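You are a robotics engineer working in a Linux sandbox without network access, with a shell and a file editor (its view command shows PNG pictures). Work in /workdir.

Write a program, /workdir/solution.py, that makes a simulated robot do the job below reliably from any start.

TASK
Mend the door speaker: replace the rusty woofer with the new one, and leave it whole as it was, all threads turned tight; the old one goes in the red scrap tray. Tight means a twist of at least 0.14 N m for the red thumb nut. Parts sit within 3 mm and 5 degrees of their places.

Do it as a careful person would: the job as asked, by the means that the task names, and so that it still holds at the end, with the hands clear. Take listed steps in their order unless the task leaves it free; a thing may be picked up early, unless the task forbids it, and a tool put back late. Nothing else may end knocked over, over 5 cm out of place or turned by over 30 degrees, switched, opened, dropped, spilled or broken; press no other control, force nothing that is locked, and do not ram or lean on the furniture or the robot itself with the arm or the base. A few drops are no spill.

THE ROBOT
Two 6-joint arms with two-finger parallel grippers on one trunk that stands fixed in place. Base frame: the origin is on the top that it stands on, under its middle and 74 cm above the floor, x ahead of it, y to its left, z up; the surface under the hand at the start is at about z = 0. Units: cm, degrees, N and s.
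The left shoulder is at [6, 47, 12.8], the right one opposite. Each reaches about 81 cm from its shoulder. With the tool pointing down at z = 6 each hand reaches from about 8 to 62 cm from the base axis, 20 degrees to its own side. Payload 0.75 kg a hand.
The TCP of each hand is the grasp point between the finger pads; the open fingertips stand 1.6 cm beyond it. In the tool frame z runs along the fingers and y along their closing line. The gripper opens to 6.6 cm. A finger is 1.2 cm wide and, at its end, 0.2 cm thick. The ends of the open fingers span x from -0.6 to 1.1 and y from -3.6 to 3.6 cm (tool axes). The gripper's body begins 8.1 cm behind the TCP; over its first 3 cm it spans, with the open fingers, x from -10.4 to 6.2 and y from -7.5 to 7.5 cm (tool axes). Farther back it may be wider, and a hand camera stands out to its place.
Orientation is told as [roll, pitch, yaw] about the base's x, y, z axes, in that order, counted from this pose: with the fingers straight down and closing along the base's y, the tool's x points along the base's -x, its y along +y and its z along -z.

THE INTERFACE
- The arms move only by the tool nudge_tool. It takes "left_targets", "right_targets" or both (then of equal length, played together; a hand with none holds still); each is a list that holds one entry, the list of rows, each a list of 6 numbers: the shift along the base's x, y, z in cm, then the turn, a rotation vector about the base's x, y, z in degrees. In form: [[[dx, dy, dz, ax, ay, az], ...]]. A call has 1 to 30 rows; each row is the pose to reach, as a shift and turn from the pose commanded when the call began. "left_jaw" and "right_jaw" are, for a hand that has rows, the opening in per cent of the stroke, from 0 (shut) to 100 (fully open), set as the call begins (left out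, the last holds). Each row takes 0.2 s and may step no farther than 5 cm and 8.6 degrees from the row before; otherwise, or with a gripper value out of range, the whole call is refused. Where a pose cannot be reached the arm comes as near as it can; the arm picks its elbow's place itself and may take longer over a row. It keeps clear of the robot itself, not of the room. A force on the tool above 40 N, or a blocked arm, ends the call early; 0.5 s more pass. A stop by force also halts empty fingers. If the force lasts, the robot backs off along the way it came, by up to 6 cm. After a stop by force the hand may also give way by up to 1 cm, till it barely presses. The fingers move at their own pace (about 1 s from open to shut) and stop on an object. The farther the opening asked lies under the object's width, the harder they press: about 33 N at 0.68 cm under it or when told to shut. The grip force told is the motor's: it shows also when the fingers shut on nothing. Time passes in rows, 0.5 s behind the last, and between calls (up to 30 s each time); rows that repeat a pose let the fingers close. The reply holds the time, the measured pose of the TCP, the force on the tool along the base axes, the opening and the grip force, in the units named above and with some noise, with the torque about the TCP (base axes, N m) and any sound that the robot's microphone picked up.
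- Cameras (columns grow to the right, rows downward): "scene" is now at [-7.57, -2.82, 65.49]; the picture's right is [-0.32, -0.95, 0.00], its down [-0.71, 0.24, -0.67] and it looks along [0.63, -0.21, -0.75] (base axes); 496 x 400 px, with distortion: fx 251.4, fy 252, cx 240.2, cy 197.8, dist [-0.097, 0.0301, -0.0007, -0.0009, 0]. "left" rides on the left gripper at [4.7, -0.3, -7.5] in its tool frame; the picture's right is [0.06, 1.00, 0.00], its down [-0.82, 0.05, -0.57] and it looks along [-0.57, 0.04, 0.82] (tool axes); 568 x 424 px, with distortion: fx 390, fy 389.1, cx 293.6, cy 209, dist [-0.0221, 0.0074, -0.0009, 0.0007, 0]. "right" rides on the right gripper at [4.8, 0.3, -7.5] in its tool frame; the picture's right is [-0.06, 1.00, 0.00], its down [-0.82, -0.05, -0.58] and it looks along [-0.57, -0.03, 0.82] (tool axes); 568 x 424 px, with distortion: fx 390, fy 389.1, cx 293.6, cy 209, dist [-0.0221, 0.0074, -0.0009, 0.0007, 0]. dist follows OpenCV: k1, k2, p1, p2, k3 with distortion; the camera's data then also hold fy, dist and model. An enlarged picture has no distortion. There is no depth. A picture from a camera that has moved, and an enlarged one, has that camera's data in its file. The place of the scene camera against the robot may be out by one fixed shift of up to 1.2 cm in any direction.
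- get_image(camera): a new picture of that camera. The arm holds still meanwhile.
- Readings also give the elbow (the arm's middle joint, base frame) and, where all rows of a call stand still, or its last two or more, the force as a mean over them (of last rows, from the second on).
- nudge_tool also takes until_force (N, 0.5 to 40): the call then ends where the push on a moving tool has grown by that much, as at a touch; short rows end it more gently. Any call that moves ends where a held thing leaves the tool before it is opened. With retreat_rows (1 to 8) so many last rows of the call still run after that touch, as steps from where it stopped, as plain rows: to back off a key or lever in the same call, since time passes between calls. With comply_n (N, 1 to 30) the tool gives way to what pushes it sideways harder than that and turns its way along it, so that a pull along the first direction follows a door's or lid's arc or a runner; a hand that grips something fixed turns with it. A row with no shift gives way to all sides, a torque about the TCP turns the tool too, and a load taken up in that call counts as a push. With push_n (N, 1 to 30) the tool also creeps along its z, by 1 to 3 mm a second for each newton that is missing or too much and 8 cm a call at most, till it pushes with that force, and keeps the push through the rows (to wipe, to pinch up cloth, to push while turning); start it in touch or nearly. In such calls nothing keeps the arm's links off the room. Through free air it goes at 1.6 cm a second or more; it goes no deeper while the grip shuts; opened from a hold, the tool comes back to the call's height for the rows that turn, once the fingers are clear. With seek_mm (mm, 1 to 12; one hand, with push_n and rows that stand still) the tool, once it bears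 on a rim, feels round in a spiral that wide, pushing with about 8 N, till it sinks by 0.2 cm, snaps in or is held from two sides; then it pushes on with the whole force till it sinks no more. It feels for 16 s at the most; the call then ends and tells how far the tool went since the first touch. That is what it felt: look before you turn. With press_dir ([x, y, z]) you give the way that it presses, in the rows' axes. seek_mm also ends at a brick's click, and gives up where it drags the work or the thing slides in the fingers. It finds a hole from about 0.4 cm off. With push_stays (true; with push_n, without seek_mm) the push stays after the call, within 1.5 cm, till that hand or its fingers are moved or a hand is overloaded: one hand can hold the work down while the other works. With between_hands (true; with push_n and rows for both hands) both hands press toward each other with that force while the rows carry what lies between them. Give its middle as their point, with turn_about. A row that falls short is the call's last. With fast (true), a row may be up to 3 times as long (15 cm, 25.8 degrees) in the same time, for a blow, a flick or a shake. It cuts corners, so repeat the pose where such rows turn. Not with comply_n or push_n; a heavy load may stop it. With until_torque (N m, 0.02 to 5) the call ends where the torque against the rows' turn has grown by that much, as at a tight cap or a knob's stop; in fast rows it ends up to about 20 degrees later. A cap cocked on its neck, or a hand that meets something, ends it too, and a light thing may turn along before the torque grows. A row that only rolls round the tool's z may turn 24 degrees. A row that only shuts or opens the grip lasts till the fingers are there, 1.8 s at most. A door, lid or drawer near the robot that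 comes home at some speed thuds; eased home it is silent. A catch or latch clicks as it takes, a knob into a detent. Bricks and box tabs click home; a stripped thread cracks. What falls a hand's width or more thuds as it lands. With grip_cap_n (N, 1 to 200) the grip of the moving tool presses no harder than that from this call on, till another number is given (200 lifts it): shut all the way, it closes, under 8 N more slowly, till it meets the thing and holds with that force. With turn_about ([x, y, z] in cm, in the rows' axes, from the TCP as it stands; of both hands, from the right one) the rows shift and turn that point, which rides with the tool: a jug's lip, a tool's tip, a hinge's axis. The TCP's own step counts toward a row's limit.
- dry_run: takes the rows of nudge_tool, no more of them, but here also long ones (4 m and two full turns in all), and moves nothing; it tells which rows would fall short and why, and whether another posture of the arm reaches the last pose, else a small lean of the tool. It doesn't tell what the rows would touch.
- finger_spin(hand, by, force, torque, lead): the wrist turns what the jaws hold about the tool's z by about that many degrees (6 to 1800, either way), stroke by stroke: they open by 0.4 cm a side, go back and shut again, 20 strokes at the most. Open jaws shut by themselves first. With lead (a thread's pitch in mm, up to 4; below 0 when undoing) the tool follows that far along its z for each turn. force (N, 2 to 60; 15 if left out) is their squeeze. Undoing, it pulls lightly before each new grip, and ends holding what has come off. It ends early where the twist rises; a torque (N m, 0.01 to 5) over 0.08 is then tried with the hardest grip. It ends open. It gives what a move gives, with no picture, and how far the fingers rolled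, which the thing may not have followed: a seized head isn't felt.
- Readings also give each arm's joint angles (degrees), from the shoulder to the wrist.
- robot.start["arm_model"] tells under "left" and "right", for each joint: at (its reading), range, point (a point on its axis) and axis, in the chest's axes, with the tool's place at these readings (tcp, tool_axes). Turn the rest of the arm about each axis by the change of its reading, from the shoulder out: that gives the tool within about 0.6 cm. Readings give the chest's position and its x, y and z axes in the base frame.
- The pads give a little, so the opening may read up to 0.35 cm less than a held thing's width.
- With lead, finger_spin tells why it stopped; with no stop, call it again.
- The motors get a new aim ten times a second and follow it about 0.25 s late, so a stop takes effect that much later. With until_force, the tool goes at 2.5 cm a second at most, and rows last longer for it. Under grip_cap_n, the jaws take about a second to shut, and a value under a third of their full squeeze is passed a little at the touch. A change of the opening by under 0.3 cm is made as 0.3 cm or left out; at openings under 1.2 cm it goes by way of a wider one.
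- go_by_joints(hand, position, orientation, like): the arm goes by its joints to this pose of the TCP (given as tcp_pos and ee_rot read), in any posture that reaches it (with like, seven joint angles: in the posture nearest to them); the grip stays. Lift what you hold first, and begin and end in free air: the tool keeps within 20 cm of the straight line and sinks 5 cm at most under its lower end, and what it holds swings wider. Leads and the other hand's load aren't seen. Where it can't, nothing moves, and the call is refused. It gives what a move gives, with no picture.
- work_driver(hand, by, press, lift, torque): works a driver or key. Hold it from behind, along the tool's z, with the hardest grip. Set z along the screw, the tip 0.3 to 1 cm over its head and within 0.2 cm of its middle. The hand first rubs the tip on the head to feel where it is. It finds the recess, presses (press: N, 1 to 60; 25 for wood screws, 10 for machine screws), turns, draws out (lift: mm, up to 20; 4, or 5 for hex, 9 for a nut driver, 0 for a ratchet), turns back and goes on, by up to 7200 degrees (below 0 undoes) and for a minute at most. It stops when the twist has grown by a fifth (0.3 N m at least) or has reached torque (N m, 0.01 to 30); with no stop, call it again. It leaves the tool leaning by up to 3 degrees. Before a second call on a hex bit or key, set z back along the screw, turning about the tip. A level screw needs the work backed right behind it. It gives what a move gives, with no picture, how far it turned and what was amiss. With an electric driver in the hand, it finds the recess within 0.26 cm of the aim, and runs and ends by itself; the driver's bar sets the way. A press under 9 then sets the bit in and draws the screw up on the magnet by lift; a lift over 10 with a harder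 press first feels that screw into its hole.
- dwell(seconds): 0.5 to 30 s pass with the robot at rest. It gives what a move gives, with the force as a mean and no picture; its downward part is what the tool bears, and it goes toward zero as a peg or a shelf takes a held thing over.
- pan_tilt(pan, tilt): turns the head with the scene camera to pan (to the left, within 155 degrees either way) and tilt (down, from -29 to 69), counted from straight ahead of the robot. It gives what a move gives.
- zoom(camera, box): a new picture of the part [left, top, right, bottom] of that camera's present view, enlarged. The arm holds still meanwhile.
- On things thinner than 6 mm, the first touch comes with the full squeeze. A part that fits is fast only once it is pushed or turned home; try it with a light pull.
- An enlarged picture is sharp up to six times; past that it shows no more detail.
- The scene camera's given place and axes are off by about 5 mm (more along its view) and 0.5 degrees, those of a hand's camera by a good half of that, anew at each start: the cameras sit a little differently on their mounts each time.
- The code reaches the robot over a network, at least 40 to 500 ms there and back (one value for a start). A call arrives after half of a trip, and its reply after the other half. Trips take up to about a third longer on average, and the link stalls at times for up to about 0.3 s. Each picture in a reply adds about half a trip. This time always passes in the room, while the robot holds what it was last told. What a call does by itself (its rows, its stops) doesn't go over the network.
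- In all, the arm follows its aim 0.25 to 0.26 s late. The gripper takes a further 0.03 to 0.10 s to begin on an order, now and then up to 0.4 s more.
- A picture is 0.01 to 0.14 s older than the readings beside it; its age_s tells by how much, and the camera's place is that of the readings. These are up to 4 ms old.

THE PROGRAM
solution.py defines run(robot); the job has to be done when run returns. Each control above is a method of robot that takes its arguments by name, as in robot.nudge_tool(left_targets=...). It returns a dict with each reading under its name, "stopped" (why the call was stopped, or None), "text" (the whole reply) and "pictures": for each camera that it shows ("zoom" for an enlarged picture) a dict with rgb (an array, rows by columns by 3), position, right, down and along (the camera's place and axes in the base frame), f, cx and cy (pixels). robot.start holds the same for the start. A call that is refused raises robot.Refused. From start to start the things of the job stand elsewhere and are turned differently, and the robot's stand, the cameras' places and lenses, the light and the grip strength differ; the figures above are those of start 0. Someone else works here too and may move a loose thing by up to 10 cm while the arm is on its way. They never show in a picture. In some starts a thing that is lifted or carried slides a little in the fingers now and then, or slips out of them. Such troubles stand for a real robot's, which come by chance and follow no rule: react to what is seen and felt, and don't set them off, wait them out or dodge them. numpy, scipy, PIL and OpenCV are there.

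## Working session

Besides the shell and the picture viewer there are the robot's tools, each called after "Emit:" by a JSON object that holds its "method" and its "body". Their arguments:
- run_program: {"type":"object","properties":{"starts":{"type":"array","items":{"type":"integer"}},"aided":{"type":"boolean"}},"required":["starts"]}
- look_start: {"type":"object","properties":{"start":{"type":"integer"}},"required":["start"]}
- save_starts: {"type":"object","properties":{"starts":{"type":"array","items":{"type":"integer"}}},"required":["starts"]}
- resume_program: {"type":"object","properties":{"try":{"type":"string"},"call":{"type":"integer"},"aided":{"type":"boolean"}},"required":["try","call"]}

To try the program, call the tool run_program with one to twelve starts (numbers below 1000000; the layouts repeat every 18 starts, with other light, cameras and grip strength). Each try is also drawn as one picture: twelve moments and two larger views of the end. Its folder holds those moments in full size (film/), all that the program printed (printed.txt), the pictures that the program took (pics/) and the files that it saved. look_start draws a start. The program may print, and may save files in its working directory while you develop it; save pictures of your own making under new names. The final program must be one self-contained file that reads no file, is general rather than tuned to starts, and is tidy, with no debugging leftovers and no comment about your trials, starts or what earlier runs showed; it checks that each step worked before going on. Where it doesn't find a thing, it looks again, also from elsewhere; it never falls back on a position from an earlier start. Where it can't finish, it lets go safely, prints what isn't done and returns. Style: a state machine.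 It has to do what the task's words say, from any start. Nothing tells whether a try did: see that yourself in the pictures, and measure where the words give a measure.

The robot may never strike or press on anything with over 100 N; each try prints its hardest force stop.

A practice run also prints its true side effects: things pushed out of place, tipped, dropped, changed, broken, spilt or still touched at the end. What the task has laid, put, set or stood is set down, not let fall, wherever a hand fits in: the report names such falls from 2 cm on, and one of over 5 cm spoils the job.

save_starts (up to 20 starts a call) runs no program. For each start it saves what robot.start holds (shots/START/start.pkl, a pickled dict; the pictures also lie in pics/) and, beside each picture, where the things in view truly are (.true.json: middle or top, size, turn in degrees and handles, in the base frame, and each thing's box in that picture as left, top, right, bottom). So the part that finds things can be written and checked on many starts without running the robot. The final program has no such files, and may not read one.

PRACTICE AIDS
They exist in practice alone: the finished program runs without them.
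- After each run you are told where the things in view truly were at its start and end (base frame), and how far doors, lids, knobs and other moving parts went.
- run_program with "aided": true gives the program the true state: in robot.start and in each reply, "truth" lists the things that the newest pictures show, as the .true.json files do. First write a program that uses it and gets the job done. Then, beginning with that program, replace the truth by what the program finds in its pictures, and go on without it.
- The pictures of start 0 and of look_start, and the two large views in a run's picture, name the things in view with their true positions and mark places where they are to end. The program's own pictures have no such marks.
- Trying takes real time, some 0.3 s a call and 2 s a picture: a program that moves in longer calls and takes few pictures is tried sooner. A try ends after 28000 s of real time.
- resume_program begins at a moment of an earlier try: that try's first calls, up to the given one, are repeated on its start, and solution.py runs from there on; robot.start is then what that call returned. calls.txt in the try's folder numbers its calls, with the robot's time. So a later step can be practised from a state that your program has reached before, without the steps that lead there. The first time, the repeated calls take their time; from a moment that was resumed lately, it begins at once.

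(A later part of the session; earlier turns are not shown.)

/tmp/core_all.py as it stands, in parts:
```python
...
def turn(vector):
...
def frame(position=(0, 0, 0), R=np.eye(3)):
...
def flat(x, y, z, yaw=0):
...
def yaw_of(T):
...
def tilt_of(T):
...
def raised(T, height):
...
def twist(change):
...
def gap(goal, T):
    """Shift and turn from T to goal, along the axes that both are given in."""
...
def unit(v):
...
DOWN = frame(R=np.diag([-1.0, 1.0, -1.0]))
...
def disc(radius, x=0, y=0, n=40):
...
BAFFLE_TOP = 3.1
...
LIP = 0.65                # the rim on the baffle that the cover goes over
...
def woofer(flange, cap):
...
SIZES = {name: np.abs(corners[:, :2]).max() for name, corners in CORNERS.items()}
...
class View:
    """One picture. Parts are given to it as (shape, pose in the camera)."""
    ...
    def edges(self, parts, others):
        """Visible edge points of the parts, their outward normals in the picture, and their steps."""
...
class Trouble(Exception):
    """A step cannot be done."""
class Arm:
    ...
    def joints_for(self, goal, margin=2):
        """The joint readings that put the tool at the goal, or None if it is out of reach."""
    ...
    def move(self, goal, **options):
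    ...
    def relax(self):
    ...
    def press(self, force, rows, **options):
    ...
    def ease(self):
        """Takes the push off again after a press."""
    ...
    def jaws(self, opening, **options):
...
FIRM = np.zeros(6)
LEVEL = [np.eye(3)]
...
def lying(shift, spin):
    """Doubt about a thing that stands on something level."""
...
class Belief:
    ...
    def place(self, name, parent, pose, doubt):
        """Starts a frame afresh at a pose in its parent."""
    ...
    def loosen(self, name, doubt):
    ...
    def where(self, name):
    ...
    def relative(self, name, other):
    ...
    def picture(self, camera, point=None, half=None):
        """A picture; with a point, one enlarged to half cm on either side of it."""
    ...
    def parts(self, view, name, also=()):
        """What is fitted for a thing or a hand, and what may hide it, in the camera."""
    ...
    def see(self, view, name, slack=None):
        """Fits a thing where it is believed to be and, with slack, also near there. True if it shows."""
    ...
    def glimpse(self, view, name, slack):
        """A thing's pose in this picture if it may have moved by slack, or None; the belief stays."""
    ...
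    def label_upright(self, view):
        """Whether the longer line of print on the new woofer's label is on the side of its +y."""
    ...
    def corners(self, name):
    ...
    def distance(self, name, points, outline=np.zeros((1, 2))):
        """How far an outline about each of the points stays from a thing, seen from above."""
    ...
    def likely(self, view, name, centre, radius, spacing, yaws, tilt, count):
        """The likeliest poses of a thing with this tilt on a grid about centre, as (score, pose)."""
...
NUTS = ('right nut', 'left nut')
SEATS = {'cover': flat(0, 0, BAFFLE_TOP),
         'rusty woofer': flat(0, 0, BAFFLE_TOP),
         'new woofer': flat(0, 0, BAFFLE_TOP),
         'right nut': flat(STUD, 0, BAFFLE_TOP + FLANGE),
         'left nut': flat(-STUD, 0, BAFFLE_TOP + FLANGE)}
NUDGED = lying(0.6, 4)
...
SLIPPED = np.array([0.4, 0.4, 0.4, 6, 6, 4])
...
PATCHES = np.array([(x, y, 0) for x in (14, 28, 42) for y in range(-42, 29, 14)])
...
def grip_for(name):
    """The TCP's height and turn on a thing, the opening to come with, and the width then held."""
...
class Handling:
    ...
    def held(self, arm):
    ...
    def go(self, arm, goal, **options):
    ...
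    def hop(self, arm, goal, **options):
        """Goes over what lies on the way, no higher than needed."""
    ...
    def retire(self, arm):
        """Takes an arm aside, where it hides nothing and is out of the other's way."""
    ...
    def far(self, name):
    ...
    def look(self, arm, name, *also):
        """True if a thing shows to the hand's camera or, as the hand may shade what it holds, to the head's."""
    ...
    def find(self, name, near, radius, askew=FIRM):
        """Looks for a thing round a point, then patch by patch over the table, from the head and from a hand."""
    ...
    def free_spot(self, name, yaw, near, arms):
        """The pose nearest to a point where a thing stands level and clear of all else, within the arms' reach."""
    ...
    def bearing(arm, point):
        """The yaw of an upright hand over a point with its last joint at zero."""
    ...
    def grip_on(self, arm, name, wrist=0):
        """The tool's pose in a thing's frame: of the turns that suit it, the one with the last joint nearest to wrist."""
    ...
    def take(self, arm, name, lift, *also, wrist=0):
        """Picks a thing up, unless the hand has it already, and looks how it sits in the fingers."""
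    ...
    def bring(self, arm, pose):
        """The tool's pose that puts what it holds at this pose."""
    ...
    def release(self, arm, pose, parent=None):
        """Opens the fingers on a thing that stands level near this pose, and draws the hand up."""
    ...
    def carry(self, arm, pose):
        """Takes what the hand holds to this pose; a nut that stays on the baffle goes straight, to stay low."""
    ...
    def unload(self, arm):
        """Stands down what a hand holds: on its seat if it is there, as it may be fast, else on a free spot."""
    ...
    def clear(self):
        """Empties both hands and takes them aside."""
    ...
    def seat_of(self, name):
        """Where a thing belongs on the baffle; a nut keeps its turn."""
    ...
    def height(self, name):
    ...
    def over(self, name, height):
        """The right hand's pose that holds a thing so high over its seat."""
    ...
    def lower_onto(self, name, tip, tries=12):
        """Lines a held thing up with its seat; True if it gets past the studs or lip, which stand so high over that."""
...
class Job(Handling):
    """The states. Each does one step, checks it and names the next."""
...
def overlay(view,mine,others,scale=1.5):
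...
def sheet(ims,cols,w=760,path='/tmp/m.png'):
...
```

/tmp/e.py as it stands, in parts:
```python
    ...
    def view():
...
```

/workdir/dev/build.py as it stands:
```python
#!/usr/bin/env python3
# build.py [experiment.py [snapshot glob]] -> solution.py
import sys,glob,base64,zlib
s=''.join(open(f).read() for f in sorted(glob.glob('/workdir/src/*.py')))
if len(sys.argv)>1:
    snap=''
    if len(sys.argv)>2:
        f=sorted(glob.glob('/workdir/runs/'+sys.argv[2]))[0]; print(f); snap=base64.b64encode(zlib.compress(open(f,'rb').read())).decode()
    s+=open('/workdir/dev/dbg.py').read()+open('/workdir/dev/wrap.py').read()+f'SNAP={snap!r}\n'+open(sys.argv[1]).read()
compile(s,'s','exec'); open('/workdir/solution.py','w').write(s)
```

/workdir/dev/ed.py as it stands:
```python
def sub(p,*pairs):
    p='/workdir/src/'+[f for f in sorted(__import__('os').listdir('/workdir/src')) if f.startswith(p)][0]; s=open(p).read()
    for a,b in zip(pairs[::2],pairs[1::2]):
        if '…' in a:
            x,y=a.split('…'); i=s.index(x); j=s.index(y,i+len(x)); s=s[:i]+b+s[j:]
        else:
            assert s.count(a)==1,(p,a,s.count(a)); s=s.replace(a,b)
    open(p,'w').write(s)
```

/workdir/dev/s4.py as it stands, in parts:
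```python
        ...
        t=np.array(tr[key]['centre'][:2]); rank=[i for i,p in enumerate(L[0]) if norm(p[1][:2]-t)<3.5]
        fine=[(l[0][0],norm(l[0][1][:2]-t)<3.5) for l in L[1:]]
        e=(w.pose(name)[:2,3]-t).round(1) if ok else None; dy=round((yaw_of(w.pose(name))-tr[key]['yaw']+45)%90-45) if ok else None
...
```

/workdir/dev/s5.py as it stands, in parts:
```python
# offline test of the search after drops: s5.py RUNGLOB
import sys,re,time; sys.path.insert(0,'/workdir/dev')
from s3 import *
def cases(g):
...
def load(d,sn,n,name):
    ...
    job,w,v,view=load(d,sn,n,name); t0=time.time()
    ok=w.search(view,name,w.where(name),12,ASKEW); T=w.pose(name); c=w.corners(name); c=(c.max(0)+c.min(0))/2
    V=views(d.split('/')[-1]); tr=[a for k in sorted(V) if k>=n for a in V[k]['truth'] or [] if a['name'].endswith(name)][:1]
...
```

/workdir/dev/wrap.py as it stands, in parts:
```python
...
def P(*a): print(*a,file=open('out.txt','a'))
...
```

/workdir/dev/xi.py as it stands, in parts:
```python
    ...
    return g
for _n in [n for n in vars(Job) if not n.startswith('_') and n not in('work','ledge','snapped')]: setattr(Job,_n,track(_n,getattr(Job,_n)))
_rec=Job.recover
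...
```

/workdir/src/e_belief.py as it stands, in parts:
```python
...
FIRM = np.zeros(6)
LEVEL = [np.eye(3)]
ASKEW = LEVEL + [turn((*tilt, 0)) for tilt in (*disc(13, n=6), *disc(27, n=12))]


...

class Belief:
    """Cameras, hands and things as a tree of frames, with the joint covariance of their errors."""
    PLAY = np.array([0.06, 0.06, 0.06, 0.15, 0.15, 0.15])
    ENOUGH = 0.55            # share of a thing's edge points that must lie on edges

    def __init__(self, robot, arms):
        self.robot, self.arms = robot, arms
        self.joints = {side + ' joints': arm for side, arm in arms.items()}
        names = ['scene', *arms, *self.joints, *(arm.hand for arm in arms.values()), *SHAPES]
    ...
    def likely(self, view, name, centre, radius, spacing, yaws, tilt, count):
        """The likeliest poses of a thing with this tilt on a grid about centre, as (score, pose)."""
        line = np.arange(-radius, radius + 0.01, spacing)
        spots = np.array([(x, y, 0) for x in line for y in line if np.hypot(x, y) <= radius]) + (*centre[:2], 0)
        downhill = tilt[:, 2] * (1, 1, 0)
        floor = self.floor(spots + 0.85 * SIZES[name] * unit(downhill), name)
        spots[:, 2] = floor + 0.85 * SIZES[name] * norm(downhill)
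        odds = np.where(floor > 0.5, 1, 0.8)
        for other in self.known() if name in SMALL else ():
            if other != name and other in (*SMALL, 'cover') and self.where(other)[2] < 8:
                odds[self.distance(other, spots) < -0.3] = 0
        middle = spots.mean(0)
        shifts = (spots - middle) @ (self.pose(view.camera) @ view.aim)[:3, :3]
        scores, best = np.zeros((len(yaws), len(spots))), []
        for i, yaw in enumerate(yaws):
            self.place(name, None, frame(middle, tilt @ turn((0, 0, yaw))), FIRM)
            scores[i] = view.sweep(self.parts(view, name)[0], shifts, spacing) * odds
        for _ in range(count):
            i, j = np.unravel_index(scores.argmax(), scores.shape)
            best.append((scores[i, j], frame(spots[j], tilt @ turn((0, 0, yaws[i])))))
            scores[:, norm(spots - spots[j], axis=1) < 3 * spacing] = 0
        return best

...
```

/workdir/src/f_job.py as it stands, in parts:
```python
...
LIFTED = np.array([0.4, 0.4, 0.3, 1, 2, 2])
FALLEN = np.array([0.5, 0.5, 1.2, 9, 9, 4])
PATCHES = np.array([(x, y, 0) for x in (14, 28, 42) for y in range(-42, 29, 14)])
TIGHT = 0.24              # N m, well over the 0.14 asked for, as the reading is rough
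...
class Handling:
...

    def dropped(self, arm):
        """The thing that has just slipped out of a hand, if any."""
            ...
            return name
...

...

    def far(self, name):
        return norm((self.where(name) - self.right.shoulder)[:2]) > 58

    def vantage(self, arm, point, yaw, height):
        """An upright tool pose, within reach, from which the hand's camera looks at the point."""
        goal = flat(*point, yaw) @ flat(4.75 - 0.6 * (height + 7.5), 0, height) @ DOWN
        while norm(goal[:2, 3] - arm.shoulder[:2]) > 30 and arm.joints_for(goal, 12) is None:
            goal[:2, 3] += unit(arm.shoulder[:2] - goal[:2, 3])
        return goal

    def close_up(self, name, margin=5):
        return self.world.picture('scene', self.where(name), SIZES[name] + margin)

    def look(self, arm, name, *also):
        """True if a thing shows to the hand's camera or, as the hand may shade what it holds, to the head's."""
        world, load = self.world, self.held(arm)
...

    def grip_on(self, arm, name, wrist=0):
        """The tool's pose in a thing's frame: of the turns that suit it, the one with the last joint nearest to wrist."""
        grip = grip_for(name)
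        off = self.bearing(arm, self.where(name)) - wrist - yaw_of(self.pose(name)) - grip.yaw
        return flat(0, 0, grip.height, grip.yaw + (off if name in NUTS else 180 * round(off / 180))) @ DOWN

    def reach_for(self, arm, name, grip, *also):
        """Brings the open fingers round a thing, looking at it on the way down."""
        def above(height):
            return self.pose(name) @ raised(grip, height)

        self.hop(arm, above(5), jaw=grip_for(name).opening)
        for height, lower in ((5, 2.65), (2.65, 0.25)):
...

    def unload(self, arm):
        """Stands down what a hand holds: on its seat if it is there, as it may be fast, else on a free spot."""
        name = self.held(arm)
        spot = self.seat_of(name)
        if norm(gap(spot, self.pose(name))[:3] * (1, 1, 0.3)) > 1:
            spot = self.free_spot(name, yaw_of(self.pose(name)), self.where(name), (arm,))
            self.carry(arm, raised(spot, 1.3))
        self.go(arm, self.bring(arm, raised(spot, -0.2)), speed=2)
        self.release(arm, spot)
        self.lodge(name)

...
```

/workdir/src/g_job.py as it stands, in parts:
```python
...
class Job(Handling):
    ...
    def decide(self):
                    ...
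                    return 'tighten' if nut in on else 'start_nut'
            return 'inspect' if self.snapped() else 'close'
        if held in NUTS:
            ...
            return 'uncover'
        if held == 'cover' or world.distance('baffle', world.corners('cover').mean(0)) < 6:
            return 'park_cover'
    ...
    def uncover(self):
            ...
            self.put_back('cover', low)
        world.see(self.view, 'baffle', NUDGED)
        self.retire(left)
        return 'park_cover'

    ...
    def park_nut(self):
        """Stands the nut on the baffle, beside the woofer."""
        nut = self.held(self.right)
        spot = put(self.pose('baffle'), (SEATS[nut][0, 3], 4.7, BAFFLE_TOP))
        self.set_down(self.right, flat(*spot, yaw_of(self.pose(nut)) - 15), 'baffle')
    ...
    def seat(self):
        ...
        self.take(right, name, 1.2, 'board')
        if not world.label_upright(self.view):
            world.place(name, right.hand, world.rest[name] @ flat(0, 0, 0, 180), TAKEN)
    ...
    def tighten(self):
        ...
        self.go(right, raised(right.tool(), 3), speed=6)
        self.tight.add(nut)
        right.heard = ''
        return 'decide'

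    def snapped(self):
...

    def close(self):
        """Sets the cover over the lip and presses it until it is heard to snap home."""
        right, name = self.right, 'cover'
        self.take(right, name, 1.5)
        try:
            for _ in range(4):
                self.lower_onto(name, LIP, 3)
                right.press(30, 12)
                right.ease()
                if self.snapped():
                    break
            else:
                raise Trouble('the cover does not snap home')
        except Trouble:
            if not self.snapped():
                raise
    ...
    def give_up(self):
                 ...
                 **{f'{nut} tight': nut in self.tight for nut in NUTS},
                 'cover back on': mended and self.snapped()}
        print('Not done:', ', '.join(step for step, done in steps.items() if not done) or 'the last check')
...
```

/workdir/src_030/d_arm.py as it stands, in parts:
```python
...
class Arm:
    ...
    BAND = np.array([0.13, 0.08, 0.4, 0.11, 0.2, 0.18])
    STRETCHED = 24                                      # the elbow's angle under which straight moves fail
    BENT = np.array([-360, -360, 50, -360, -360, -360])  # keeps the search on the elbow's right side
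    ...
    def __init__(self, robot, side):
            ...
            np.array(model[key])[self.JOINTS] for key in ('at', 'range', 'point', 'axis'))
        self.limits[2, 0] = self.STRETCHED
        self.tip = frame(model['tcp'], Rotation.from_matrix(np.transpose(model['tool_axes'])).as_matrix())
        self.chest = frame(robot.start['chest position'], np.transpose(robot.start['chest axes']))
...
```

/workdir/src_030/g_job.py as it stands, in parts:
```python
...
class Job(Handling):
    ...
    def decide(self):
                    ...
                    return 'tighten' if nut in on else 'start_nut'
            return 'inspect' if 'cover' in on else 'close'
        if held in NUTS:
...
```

```bash
cd /workdir && cat > /tmp/e6.py <<'EOF'
import sys; sys.path.insert(0,'/workdir/dev')
from ed import sub
sub('e',
"LEVEL = [np.eye(3)]\nASKEW = LEVEL + [turn((*tilt, 0)) for tilt in (*disc(13, n=6), *disc(27, n=12))]\n",
"LEVEL = np.eye(3)\nTILTS = [turn((*tilt, 0)) for tilt in (*disc(9, n=6), *disc(19, n=12), *disc(30, n=14))]\n",
"odds = np.where(floor > 0.5, 1, 0.8)","odds = np.where((floor > 0.5) | downhill.any(), 1, 0.8)",
"    def search(self, view, name, centre…        self.parent[name], self.rest[name], self.cov = before",
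'''    def try_pose(self, view, name, pose, doubt):
        """Fits a thing from this pose on; gives how well it shows, and where."""
        self.place(name, None, pose, doubt)
        H, (mine, others) = self.relative(name, view.camera), self.parts(view, name)
        fit = view.fit(mine, others, H @ self.cov @ H.T)
        shows = fit.hits > 0.3 * len(view.edges(mine, [])[0])
        return fit.hits * fit.share * shows, pose @ twist(fit.change)

    def search(self, view, name, centre, radius, fallen=False):
        """Looks for a thing standing within radius of centre or, if fallen, leaning near it. True if it is found."""
        before = self.parent.get(name), self.rest.get(name), self.cov.copy()
        size = SIZES[name]
        spacing = np.clip(min(size / 7, radius / 8), 0.4, 2.5)
        yaws = np.linspace(-90, 90, int(np.pi * size / spacing), endpoint=False) if size > 2 else np.zeros(1)
        yaws += yaw_of(self.pose(name)) if name in self.rest else -90
        doubt = lying(spacing, 90 / len(yaws) if size > 2 else 0)
        places = best_of([self.likely(view, name, pose[:3, 3], 1.25 * spacing, spacing / 2.5, yaws, LEVEL, 1)[0]
                          for _, pose in self.likely(view, name, centre, radius, spacing, yaws, LEVEL, 12)], 3)
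        if fallen:
            doubt[2:5] = 1, 5, 5
            places += best_of([self.likely(view, name, centre, 4, 0.5, yaws, tilt, 1)[0] for tilt in TILTS], 6)
        score, pose = best_of([self.try_pose(view, name, pose, doubt) for _, pose in places], 1)[0]
        if fallen:
            spins = [self.try_pose(view, name, pose @ flat(0, 0, 0, yaw), doubt / 2) for yaw in range(-90, 90, 10)]
            score, pose = best_of(spins, 1)[0]
        self.place(name, None, pose, doubt)
        if score and self.see(view, name):
            return True
''',
"class Belief:",'''def best_of(scored, count):
    return sorted(scored, key=lambda pair: -pair[0])[:count]


class Belief:''')
EOF
python3 /tmp/e6.py; sed -i 's/12,ASKEW/12,True/' dev/s5.py; python3 dev/s5.py '031*'
```

```text
start28 51 new woofer True 291/302 [39.4 12.5  3.7] -99 1 | [([39.4, 12.3, 3.6], 81.0, 0)] 8
start28 71 new woofer True 261/321 [24.1 12.6  3.8] -94 1 | [([24.1, 12.5, 3.6], 86.0, 0)] 8
start28 332 new woofer True 264/322 [20.3 -5.   4.1] 156 19 | [([19.4, -5.2, 4.6], 155.0, 19)] 8
start28 600 cover True 383/426 [ 31.7 -15.3   8.7] -89 3 | [([31.4, -15.7, 8.7], -90.0, 4)] 8
start29 54 new woofer True 294/307 [34.7 10.3  3.7] -63 0 | [([35.4, 10.4, 3.6], -63.0, 0)] 8
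start29 115 cover True 382/426 [ 32.4 -15.6   8.5] -90 3 | [([33.0, -15.6, 8.7], -90.0, 3)] 7
start30 300 new woofer True 234/301 [25.  -3.1  5.3] 158 25 | [([25.4, -1.9, 5.8], 159.0, 25)] 8
start31 57 new woofer True 302/322 [15.5  2.4  2.7] -90 0 | [([15.4, 2.6, 2.4], -90.0, 0)] 8
start31 259 rusty woofer True 198/212 [ 35.2 -13.4   6.3] -92 20 | [([34.3, -12.6, 7.2], -92.0, 20)] 8
start31 318 new woofer True 270/301 [ 33.6 -10.1   7.4] -90 13 | [([32.7, -10.0, 8.0], -90.0, 13)] 8
start32 94 cover True 306/318 [ 19.2 -15.5   7.2] -6 30 | [([18.9, -15.2, 7.9], -6.0, 30)] 7
start33 60 new woofer True 300/312 [34.5  6.1  3.8] -147 0 | [([34.9, 6.2, 3.6], -147.0, 0)] 8
start33 280 rusty woofer True 241/298 [ 32.2 -34.9   4.9] -88 10 | [([31.9, -35.1, 5.4], -88.0, 11)] 8
start34 291 new woofer True 264/322 [17.3 -2.5  3.8] 119 6 | [([17.4, -2.6, 3.1], 118.0, 7)] 7
start34 599 cover True 407/426 [ 15.2 -19.8   4.5] -96 4 | [([15.2, -19.8, 4.4], -96.0, 5)] 7
start35 73 new woofer True 308/321 [23.3  6.   3.9] -90 0 | [([23.6, 5.7, 3.6], 89.0, 0)] 7
start35 507 cover True 407/426 [  9.1 -21.7   3.7] 92 0 | [([8.8, -21.9, 3.8], 91.0, 0)] 7
start36 58 new woofer True 302/315 [30.8 11.   3.8] 13 1 | [([31.3, 11.7, 3.6], 13.0, 0)] 7
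start36 289 rusty woofer True 235/289 [ 36.8 -34.8   4.8] -77 11 | [([37.0, -34.5, 5.5], -76.0, 12)] 7
start36 317 rusty woofer True 236/255 [ 37.8 -37.8   4.3] -66 1 | [([38.5, -37.3, 4.0], -66.0, 0)] 7
start37 263 rusty woofer True 228/286 [ 30.4 -35.3   4.9] -97 10 | [([30.1, -35.2, 5.4], -97.0, 11)] 7
start37 336 new woofer True 301/321 [23.6  4.3  3.8] 96 1 | [([23.7, 4.4, 3.6], 95.0, 0)] 8
start38 58 new woofer False 36/321 [17.   5.5  8.8] -91 1 | [([17.5, 5.6, 3.1], 88.0, 7)] 8
start38 98 cover True 364/379 [ 31.8 -14.2   8.5] -90 3 | [([32.6, -14.1, 8.7], -90.0, 3)] 7
start38 119 cover True 372/379 [ 31.6 -14.2   8.4] -89 3 | [([32.3, -14.1, 8.7], -89.0, 3)] 8
start38 305 rusty woofer True 180/306 [ 32.4 -15.4   8.5] -89 2 | [([33.6, -15.6, 8.1], -90.0, 0)] 8
start39 96 cover True 390/426 [ 32.5 -15.8   8.8] -90 3 | [([31.6, -15.7, 8.7], -90.0, 4)] 8
start39 316 new woofer True 276/288 [ 34.7 -14.9   6.8] -90 0 | [([33.7, -14.9, 6.7], -90.0, 0)] 8
start39 544 cover True 376/379 [ 34.6 -14.8   8.3] -90 0 | [([33.6, -14.9, 8.2], -90.0, 0)] 7
```

```bash
cd /workdir && cat > /tmp/t.py <<'EOF'
import sys; sys.path.insert(0,'/workdir/dev')
from s5 import *
_f=View.fit; W=[None]; N=[0]
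def f(s,*a):
    r=_f(s,*a); T=W[0].pose(W[1]); N[0]+=1
    if N[0]<10 or N[0]>27: print('  ',gap(T,np.eye(4)),'->',gap(T@twist(r.change),np.eye(4)),r.hits,r.seen)
    if N[0]==28: ims.append(overlay(view,*w.parts(view,name),1))
    return r
View.fit=f; ims=[]
for d,sn,n,name in cases('031*38'):
    if (d[-2:],n) in (('38',305),('38',58)):
        job,w,v,view=load(d,sn,n,name); W[:]=w,name; N[0]=0; print(d,n,w.where(name)); w.search(view,name,w.where(name),12,True)
sheet(ims,2,700)
EOF
python3 /tmp/t.py
```

```text
/workdir/runs/031_start38 58 [17.04  5.49  6.45]
   [ 16.73   5.62   0.     0.     0.   -87.2 ] -> [ 16.94   5.59  -0.27  -2.4    0.04 -91.98] 172 321
   [ 26.92  -2.58   1.2    0.     0.   -10.06] -> [ 26.46  -2.09   0.87   3.14   1.99 -12.18] 44 288
   [ 22.71  -3.24   1.2    0.     0.   -70.06] -> [ 23.2   -3.07   1.31  -1.19  -3.38 -68.72] 46 268
   [  16.54    6.49    1.12    5.83   10.41 -121.13] -> [  16.54    6.28    1.13    8.6     6.88 -115.55] 145 321
   [ 16.54   4.99   1.12  -8.86  -5.27 -61.33] -> [ 16.36   4.84   1.58  -5.05  -6.96 -63.38] 141 321
   [  16.54    6.49    2.19   20.54   10.22 -111.67] -> [  16.47    6.39    1.87   12.97    7.23 -111.47] 139 322
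   [ 17.54   5.49   2.19  11.88 -16.94 -69.35] -> [ 17.87   5.61   1.73  14.53 -16.55 -75.15] 126 324
   [ 17.54   5.99   3.35   0.43 -32.98 -76.64] -> [ 17.23   5.77   3.31   0.3  -37.59 -78.96] 93 326
   [  17.04    6.49    2.19    3.05   22.17 -103.21] -> [  17.27    6.25    1.64    4.59   21.74 -102.25] 103 312
   [ 16.95   5.59  -0.31  -2.5   -0.01 -92.14] -> [ 17.07   5.69  -0.59  -2.07   0.76 -92.22] 170 321
/workdir/runs/031_start38 305 [ 33.03 -15.66   8.56]
   [ 33.38 -15.75   4.34  -0.    -0.   -95.06] -> [ 33.24 -15.69   5.35  -0.12  -0.22 -90.83] 239 302
   [  29.17  -18.63    4.34   -0.     -0.   -146.48] -> [  29.02  -19.31    5.04   -7.26    4.41 -145.04] 98 297
   [ 29.17 -11.76   4.34   0.     0.   -43.63] -> [ 28.9  -12.69   3.57   5.14   0.62 -49.55] 57 178
   [ 33.03 -15.66   5.46   3.33 -10.53 -94.8 ] -> [ 33.12 -15.65   5.5   -0.12  -0.2  -90.78] 221 302
   [ 32.03 -15.16   5.46   3.54   9.2  -17.87] -> [ 31.58 -14.73   5.9    6.98  10.95 -18.87] 112 251
   [ 32.03 -15.66   5.46 -10.78   2.39 -94.8 ] -> [ 32.19 -15.39   6.35   0.39  -1.73 -88.45] 162 305
   [  32.53  -13.16    6.53   10.36   21.89 -127.84] -> [  31.69  -12.98    6.95    8.22   22.58 -128.  ] 125 296
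   [ 33.53 -16.66   5.46  -9.13  -4.47 -52.07] -> [ 33.95 -16.68   4.59  -8.68  -7.55 -52.21] 127 235
   [ 31.53 -16.66   6.53 -18.77   5.65 -26.23] -> [ 31.74 -16.88   6.58 -17.94   1.72 -26.15] 117 300
   [ 33.15 -15.66   5.46  -0.12  -0.12 -90.72] -> [ 33.12 -15.64   5.5   -0.11  -0.08 -90.68] 223 302
```

View /tmp/m.png

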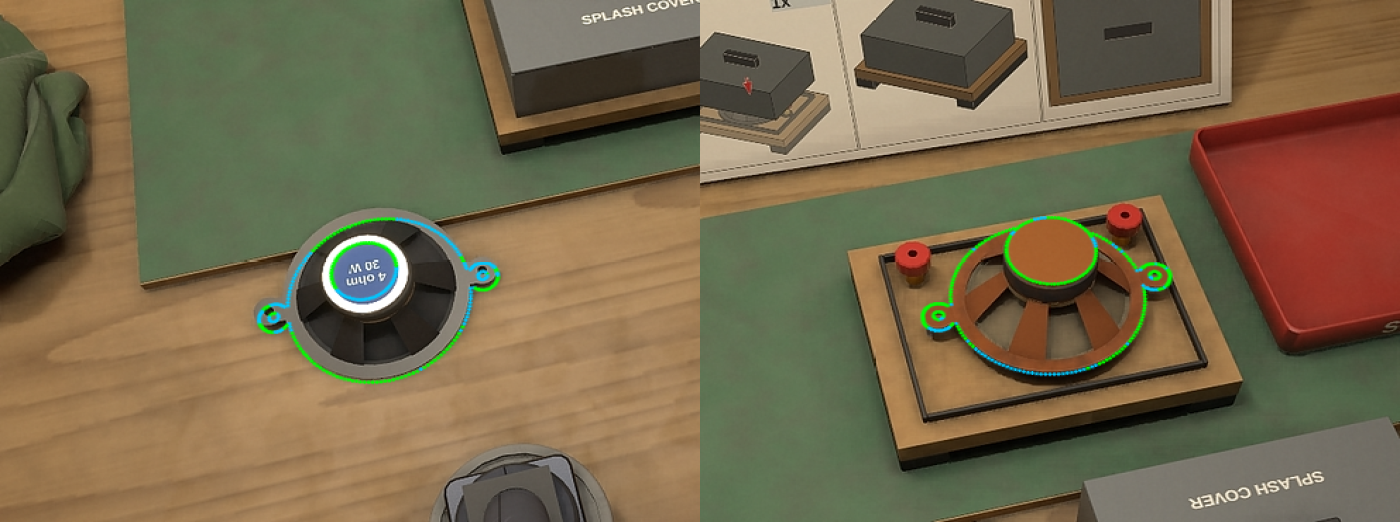

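```bash
cd /workdir && cat > /tmp/e7.py <<'EOF'
import sys; sys.path.insert(0,'/workdir/dev')
from ed import sub
sub('d',"        self.limits[2, 0] = self.STRETCHED\n","        self.limits[1:3, 0] = self.BACK, self.STRETCHED\n",
"    STRETCHED = 24 ","    BACK = -40                                          # the shoulder's angle that keeps the elbow off the wall\n    STRETCHED = 24 ")
sub('f',
"FALLEN = np.array([0.5, 0.5, 1.2, 9, 9, 4])\n","",
"    def far(self, name):…    def close_up",
'''    def far(self, name):
        """Whether a thing is beyond the right hand's upright reach, and nearer to the left."""
        right, left = (norm((self.where(name) - arm.shoulder)[:2]) for arm in (self.right, self.left))
        return right > max(58, left)

    def vantage(self, arm, point, yaw, height):
        """An upright tool pose, within reach, from which the hand's camera looks at the point."""
        goal = flat(*point, yaw) @ flat(4.75 - 0.6 * (height + 7.5), 0, height) @ DOWN
        outward = unit(point[:2] - arm.shoulder[:2])
        goal[:2, 3] += outward * max(22 - (goal[:2, 3] - arm.shoulder[:2]) @ outward, 0)
        while norm(goal[:2, 3] - arm.shoulder[:2]) > 30 and arm.joints_for(goal, 12) is None:
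            goal[:2, 3] += unit(arm.shoulder[:2] - goal[:2, 3])
        return goal

''',
"    def find(self, name, near…    def free_spot",
'''    def find(self, name, near, radius, fallen=False):
        """Looks for a thing round a point, then patch by patch nearby, from the head and from a hand."""
        world, away = self.world, norm((PATCHES - near)[:, :2], axis=1)
        patches = [(PATCHES[i], 10) for i in away.argsort() if away[i] < radius + 12]
        for spot, reach in ((near, radius), *patches):
            if world.search(world.picture('scene', spot, reach + SIZES[name]), name, spot, reach, fallen):
                return
            self.clear()
            arm = self.right if spot[1] < 5 else self.left
            self.hop(arm, self.vantage(arm, (*spot[:2], 2), self.bearing(arm, spot), 22), jaw=6.6)
            found = world.search(world.picture(arm.side), name, spot, 10, fallen)
            self.retire(arm)
            if found:
                return
        raise Trouble(f'the {name} is not to be seen')

''',
"    def grip_on(self, arm, name, wrist=0):…    def reach_for",
'''    def grip_on(self, arm, name, wrist=0):
        """The tool's pose in a thing's frame, with the last joint near wrist; it leans to reach a far woofer."""
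        grip, pose = grip_for(name), self.pose(name)
        off = self.bearing(arm, pose[:3, 3]) - wrist - yaw_of(pose) - grip.yaw
        ways = [(off if name in NUTS else 180 * round(off / 180), 0)]
        for yaw, lean in ways + [(off, 15), (off, 30)] * ('woofer' in name):
            tool = flat(0, 0, grip.height, grip.yaw + yaw) @ frame(R=turn((0, -lean, 0))) @ DOWN
            if arm.joints_for(pose @ raised(tool, 5), 4) is not None:
                return tool
        raise Trouble(f'the {name} is out of reach')

''',
"    def unload(self, arm):…    def clear",
'''    def unload(self, arm):
        """Stands what a hand holds on the nearest free spot, without looking."""
        name = self.held(arm)
        spot = self.free_spot(name, yaw_of(self.pose(name)), self.where(name), (arm,))
        self.carry(arm, raised(spot, 1.3))
        self.go(arm, self.bring(arm, raised(spot, -0.2)), speed=2)
        self.release(arm, spot)

''')
sub('g',
"return 'inspect' if self.snapped() else 'close'","return 'inspect' if 'cover' in on else 'close'",
"        if held == 'cover' or world.distance('baffle', world.corners('cover').mean(0)) < 6:",
"        if held == 'cover' or tilt_of(self.pose('cover')) > 2.5 or world.distance('baffle', self.where('cover')) < 8:",
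"        world.see(self.view, 'baffle', NUDGED)\n","        world.see(self.view, 'baffle', NUDGED)\n        right.heard += 'pop'\n",
"        self.tight.add(nut)\n        right.heard = ''\n","        self.tight.add(nut)\n",
'''        """Stands the nut on the baffle, beside the woofer."""''','''        """Stands the nut in a corner of the baffle that neither woofer is carried over."""''',
"(SEATS[nut][0, 3], 4.7, BAFFLE_TOP))","(*SEATS[nut][0, 3] * np.array([1, -0.69]), BAFFLE_TOP))",
"        if not world.label_upright(self.view):",
"""        if tilt_of(DOWN @ world.rest[name]) > 12:
            self.unload(right)
            return 'decide'
        if not world.label_upright(self.view):""",
"    def snapped(self):…    def inspect",
'''    def close(self):
        """Sets the cover over the lip and presses it until it is heard to snap home."""
        right, name = self.right, 'cover'
        self.take(right, name, 1.5)
        for _ in range(4):
            self.lower_onto(name, LIP, 3)
            right.press(30, 12)
            right.ease()
            if self.latched():
                self.release(right, self.seat_of(name), 'baffle')
                return 'decide'
        self.release(right, self.seat_of(name))
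        raise Trouble('the cover does not snap home')

''',
"    def recover(self):…        parent = self.world.parent",
'''    def draw_back(self):
        """Lets go of what is fast or has slipped, and lifts the hands off what they touch."""
        if self.latched() and 'cover' in self.world.rest:
            self.world.place('cover', 'baffle', SEATS['cover'], FIRM)
            self.missing = 'baffle' if self.missing == 'cover' else self.missing
        for arm in (self.right, self.left):
            self.missing = self.dropped(arm) or self.missing
            if self.held(arm):
                self.go(arm, raised(arm.tool(), 1.0), speed=3)
            elif arm.tool()[2, 3] < 20:
                arm.relax()
                arm.jaws(arm.width + 1.2)
                arm.move(raised(arm.tool(), 4), speed=5)

    def recover(self):
        """After a setback: draws back, and finds what has gone missing."""
        self.draw_back()
        for arm in (self.right, self.left):
            if self.missing and self.missing == self.held(arm):
                self.world.loosen(self.missing, 2 * SLIPPED)
                if self.look(arm, self.missing):
                    self.missing = None
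                else:
                    self.unload(arm)
            if not self.held(arm):
                self.retire(arm)
        if self.missing:
            self.find(self.missing, self.where(self.missing), 12, fallen=self.missing in SEATS)
        self.missing = None
        return 'decide'

    def give_up(self):
        """Stands down what the hands hold, takes them clear and tells what is left to do."""
        for step in (self.draw_back, self.clear) * 2:
            with suppress(Trouble, self.robot.Refused):
                step()
''',
"mended and self.snapped()}","mended and self.latched()}")
sub('f',"    def dropped(self, arm):",'''    def latched(self):
        """Whether the cover is fast on the baffle: it pops as it comes off, and snaps as it goes home."""
        return 'pop' not in self.right.heard.rpartition('snap')[2]

    def dropped(self, arm):''')
EOF
python3 /tmp/e7.py && python3 dev/build.py && sed -n '/def give_up/,$p' src/g_job.py && python3 dev/s4.py 0 1 2 3 4 5 6 7 8 9 10 11 12 13 14 15 16 17 | cut -c1-200
```

```text
    def give_up(self):
        """Stands down what the hands hold, takes them clear and tells what is left to do."""
        for step in (self.draw_back, self.clear) * 2:
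            with suppress(Trouble, self.robot.Refused):
                step()
        parent = self.world.parent
        mended = parent.get('new woofer') == 'baffle'
        steps = {'rusty woofer in the tray': parent.get('rusty woofer') == 'tray',
                 'new woofer on the baffle': mended,
                 **{f'{nut} tight': nut in self.tight for nut in NUTS},
                 'cover back on': mended and self.latched()}
        print('Not done:', ', '.join(step for step, done in steps.items() if not done) or 'the last check')

    def work(self, state='survey'):
        setbacks = Counter()
        while state != 'done':
            try:
                state = getattr(self, state)()
            except (Trouble, self.robot.Refused) as trouble:
                print(f'Setback in {state}: {trouble}')
                setbacks[state] += 1
                if setbacks[state] > 4:
                    return self.give_up()
                self.missing = getattr(trouble, 'name', self.missing)
                state = 'survey' if state in ('survey', 'calibrate') else 'recover'
        return print('The speaker is mended.')


def run(robot):
    Job(robot).work()Traceback (most recent call last):
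  File "/workdir/dev/s4.py", line 14, in <module>
    t=np.array(tr[key]['centre'][:2]); rank=[i for i,p in enumerate(L[0]) if norm(p[1][:2]-t)<3.5]
                                                                                  ~~~~~~~~^~
ValueError: operands could not be broadcast together with shapes (2,4) (2,) 
```

```bash
cd /workdir && sed -i 's/p\[1\]\[:2\]/p[1][:2,3]/; s/l\[0\]\[1\]\[:2\]/l[0][1][:2,3]/' dev/s4.py && python3 - <<'EOF'
import sys; sys.path.insert(0,'/workdir/dev')
from ed import sub
sub('g',"        right.heard += 'pop'\n","        right.heard += 'pop'                # it is seen to be off, even if that went unheard\n")
EOF
sed -i "s/,'snapped')/)/" dev/wrap.py dev/xi.py; sed -i "s/not in('work','ledge')/not in('work','ledge','draw_back')/" dev/wrap.py dev/xi.py; python3 dev/s4.py 0 1 2 3 4 5 6 7 8 9 10 11 12 13 14 15 16 17 | cut -c1-200
```

```text
0 board [ 1.1 -1.3] 0 r[1] 0.33/0.34 | baffl [ 1.  -1.1] 0 r[0] 0.48/0.37 | tray [ 1.1 -1.3] 0 r[0] 0.97/0.42 | new w [ 1.  -1.1] 0 r[0] 0.62/0.51 7
1 board [ 0.6 -1.1] 0 r[1] 0.29/0.32 | baffl [ 0.5 -1.1] 0 r[0] 0.51/0.37 | tray [ 0.4 -1.3] 0 r[0] 0.97/0.43 | new w [ 0.6 -1.1] 0 r[2] 0.61/0.52 7
2 board [ 0.2 -0.3] 0 r[0] 0.28/0.28 | baffl [-0.1 -0.5] 0 r[0] 0.50/0.36 | tray [ 0.1 -0.8] 0 r[0] 0.98/0.42 | new w [ 0.2 -0.4] -1 r[5] 0.56/0.53 7
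3 board [ 0.7 -0.1] 0 r[0] 0.32/0.31 | baffl [ 0.4 -0.5] 0 r[0] 0.50/0.39 | tray [ 0.6 -0.7] 0 r[0] 0.96/0.40 | new w [ 0.5 -0.3] 0 r[0] 0.61/0.51 8
4 board [1.  0.4] 0 r[1] 0.30/0.31 | baffl [0.9 0. ] 1 r[0] 0.50/0.39 | tray [ 1.2 -0.3] 1 r[0] 0.97/0.41 | new w [0.8 0.3] 1 r[2] 0.50/0.51 7
5 board [-0.   0.7] 0 r[1] 0.32/0.33 | baffl [-0.2  0.7] 0 r[1] 0.50/0.40 | tray [-0.   0.6] 0 r[0] 0.97/0.40 | new w [-0.3  0.7] 0 r[0] 0.54/0.50 8
6 board [ 0.8 -1.5] 0 r[1] 0.32/0.29 | baffl [ 0.6 -1.7] 0 r[1] 0.51/0.38 | tray [ 2.  -2.1] 0 r[0] 0.99/0.44 | new w [ 0.7 -1.5] 0 r[0] 0.60/0.54 7
7 board [ 0.9 -0.3] 1 r[1] 0.33/0.32 | baffl [ 0.8 -0.5] 1 r[0] 0.51/0.40 | tray [ 1.1 -0.8] 1 r[0] 0.99/0.44 | new w [ 0.6 -0.4] 0 r[0] 0.64/0.50 7
8 board [-0.6  0.9] 0 r[1] 0.26/0.28 | baffl [-0.7  0.9] 0 r[1] 0.50/0.39 | tray [-0.4  0.6] 0 r[0] 0.95/0.42 | new w [-0.6  0.7] 0 r[9] 0.47/0.50 7
9 board [-0.2  1.2] 0 r[0] 0.34/0.32 | baffl [-0.3  0.8] 0 r[0] 0.49/0.41 | tray [-0.1  0.6] 0 r[0] 0.97/0.41 | new w [-0.2  1. ] -1 r[0] 0.65/0.47 7
10 board [-0.1  1. ] 0 r[0] 0.33/0.31 | baffl [-0.2  1. ] 0 r[0] 0.49/0.34 | tray [0.  0.9] 0 r[0] 0.95/0.40 | new w [-0.4  1.1] 0 r[2] 0.59/0.48 7
11 board [-0.3  1.4] 0 r[1] 0.30/0.31 | baffl [-0.5  0.8] 0 r[0] 0.51/0.39 | tray [-0.5  0.6] 0 r[0] 0.98/0.42 | new w [-0.3  1. ] 0 r[2] 0.57/0.53 7
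12 board [-1.3  0.7] 0 r[1] 0.33/0.32 | baffl [-1.4  0.2] 0 r[1] 0.54/0.41 | tray [-1.2 -0. ] 0 r[0] 0.97/0.41 | new w [-1.3  0.3] 0 r[0] 0.64/0.46 7
13 board [-0.5  0.4] 0 r[0] 0.29/0.29 | baffl [-0.7  0.3] 0 r[0] 0.56/0.40 | tray [-0.4  0.2] 1 r[0] 0.97/0.41 | new w [-0.7  0.4] 1 r[7] 0.58/0.53 6
14 board [-0.3 -0.4] 0 r[0] 0.32/0.33 | baffl [-0.5 -0.6] 0 r[0] 0.52/0.34 | tray [-0.2 -0.8] 0 r[0] 0.98/0.41 | new w [-0.5 -0.3] 0 r[3] 0.61/0.50 6
15 board [1.2 0. ] 0 r[1] 0.32/0.31 | baffl [ 1.1 -0.3] 0 r[1] 0.49/0.35 | tray [ 1.2 -0.5] 0 r[0] 0.97/0.40 | new w [ 1.3 -0.1] 0 r[3] 0.58/0.50 7
16 board [1.1 0.4] 0 r[0] 0.29/0.31 | baffl [1.  0.3] -1 r[0] 0.42/0.33 | tray [0.9 0.2] 0 r[0] 0.78/0.31 | new w None None r[] 0.00/0.44 7
17 board [-0.1 -0.1] 0 r[0] 0.33/0.32 | baffl [-0.2 -0.2] 0 r[1] 0.51/0.36 | tray [-0.1 -0.3] 0 r[0] 0.96/0.38 | new w [-0.1 -0.2] 0 r[0] 0.58/0.47 7
```

```bash
cd /workdir && sed -i 's/yaws, LEVEL, 12)\], 3)/yaws, LEVEL, 30)], 3)/' src/e_belief.py && python3 dev/s4.py 2 4 8 13 16 | sed 's/.*| new w//' ; grep -h "SEARCH.*new woofer" runs/03[01]*/out.txt | grep -c False; for d in runs/030* runs/031*; do grep -m1 "SEARCH.*new woofer" $d/out.txt | cut -c1-40; done | sort | uniq -c
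```

```text
 [ 0.2 -0.4] -1 r[5] 0.56/0.53 10
 [0.8 0.3] 1 r[2] 0.51/0.52 10
 [-0.6  0.7] 0 r[8] 0.47/0.50 11
 [-0.7  0.3] 0 r[7] 0.58/0.55 12
 [1.2 0.3] 0 r[12] 0.46/0.44 13
135
      1 SEARCH 11 scene new woofer True [  26.69
      1 SEARCH 11 scene new woofer True [  30.36
      1 SEARCH 11 scene new woofer True [  37.11
      1 SEARCH 11 scene new woofer True [  37.26
      1 SEARCH 11 scene new woofer True [  37.64
      1 SEARCH 11 scene new woofer True [ 28.45 
      1 SEARCH 11 scene new woofer True [ 31.79 
      1 SEARCH 11 scene new woofer True [ 32.02 
      1 SEARCH 11 scene new woofer True [ 33.28 
      1 SEARCH 11 scene new woofer True [ 35.22 
      1 SEARCH 11 scene new woofer True [ 36.89 
      1 SEARCH 11 scene new woofer True [36.16 1
      1 SEARCH 12 scene new woofer True [  33.76
      1 SEARCH 12 scene new woofer True [  34.25
      1 SEARCH 12 scene new woofer True [  36.35
      1 SEARCH 12 scene new woofer True [  36.63
      1 SEARCH 12 scene new woofer True [  38.3 
      1 SEARCH 12 scene new woofer True [ 30.07 
      1 SEARCH 12 scene new woofer True [ 31.51 
      1 SEARCH 12 scene new woofer True [ 34.16 
      1 SEARCH 12 scene new woofer True [ 34.52 
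      1 SEARCH 12 scene new woofer True [ 36.99 
      1 SEARCH 12 scene new woofer True [ 39.4  
      1 SEARCH 12 scene new woofer True [35.83  
```

```bash
cd /workdir && cat > dev/xn.py <<'EOF'
_t=Job.tighten
def tighten_(s):
    nut=next(n for n in NUTS if n not in s.tight); r=_t(s); s.look(s.right,'baffle')
    g=[s.world.glimpse(s.view,nut,(0.03,0.03,0.4,0,0,0)) for _ in range(2)]
    P('NUTZ',nut,round(s.height(nut),2),[None if T is None else round((inv(s.pose('baffle')@SEATS[nut])@T)[2,3],2) for T in g]); return r
Job.tighten=tighten_
EOF
(grep -v "^def experiment" dev/xc.py; cat dev/xn.py; echo "MOST=3; ODDS={'fetch':0.06,'park_cover':0.3,'scrap':0.3,'seat':0.3,'close':0.3}"; cat dev/xi.py) > dev/x9.py; python3 dev/build.py dev/x9.py
```

```text
(no output)
```

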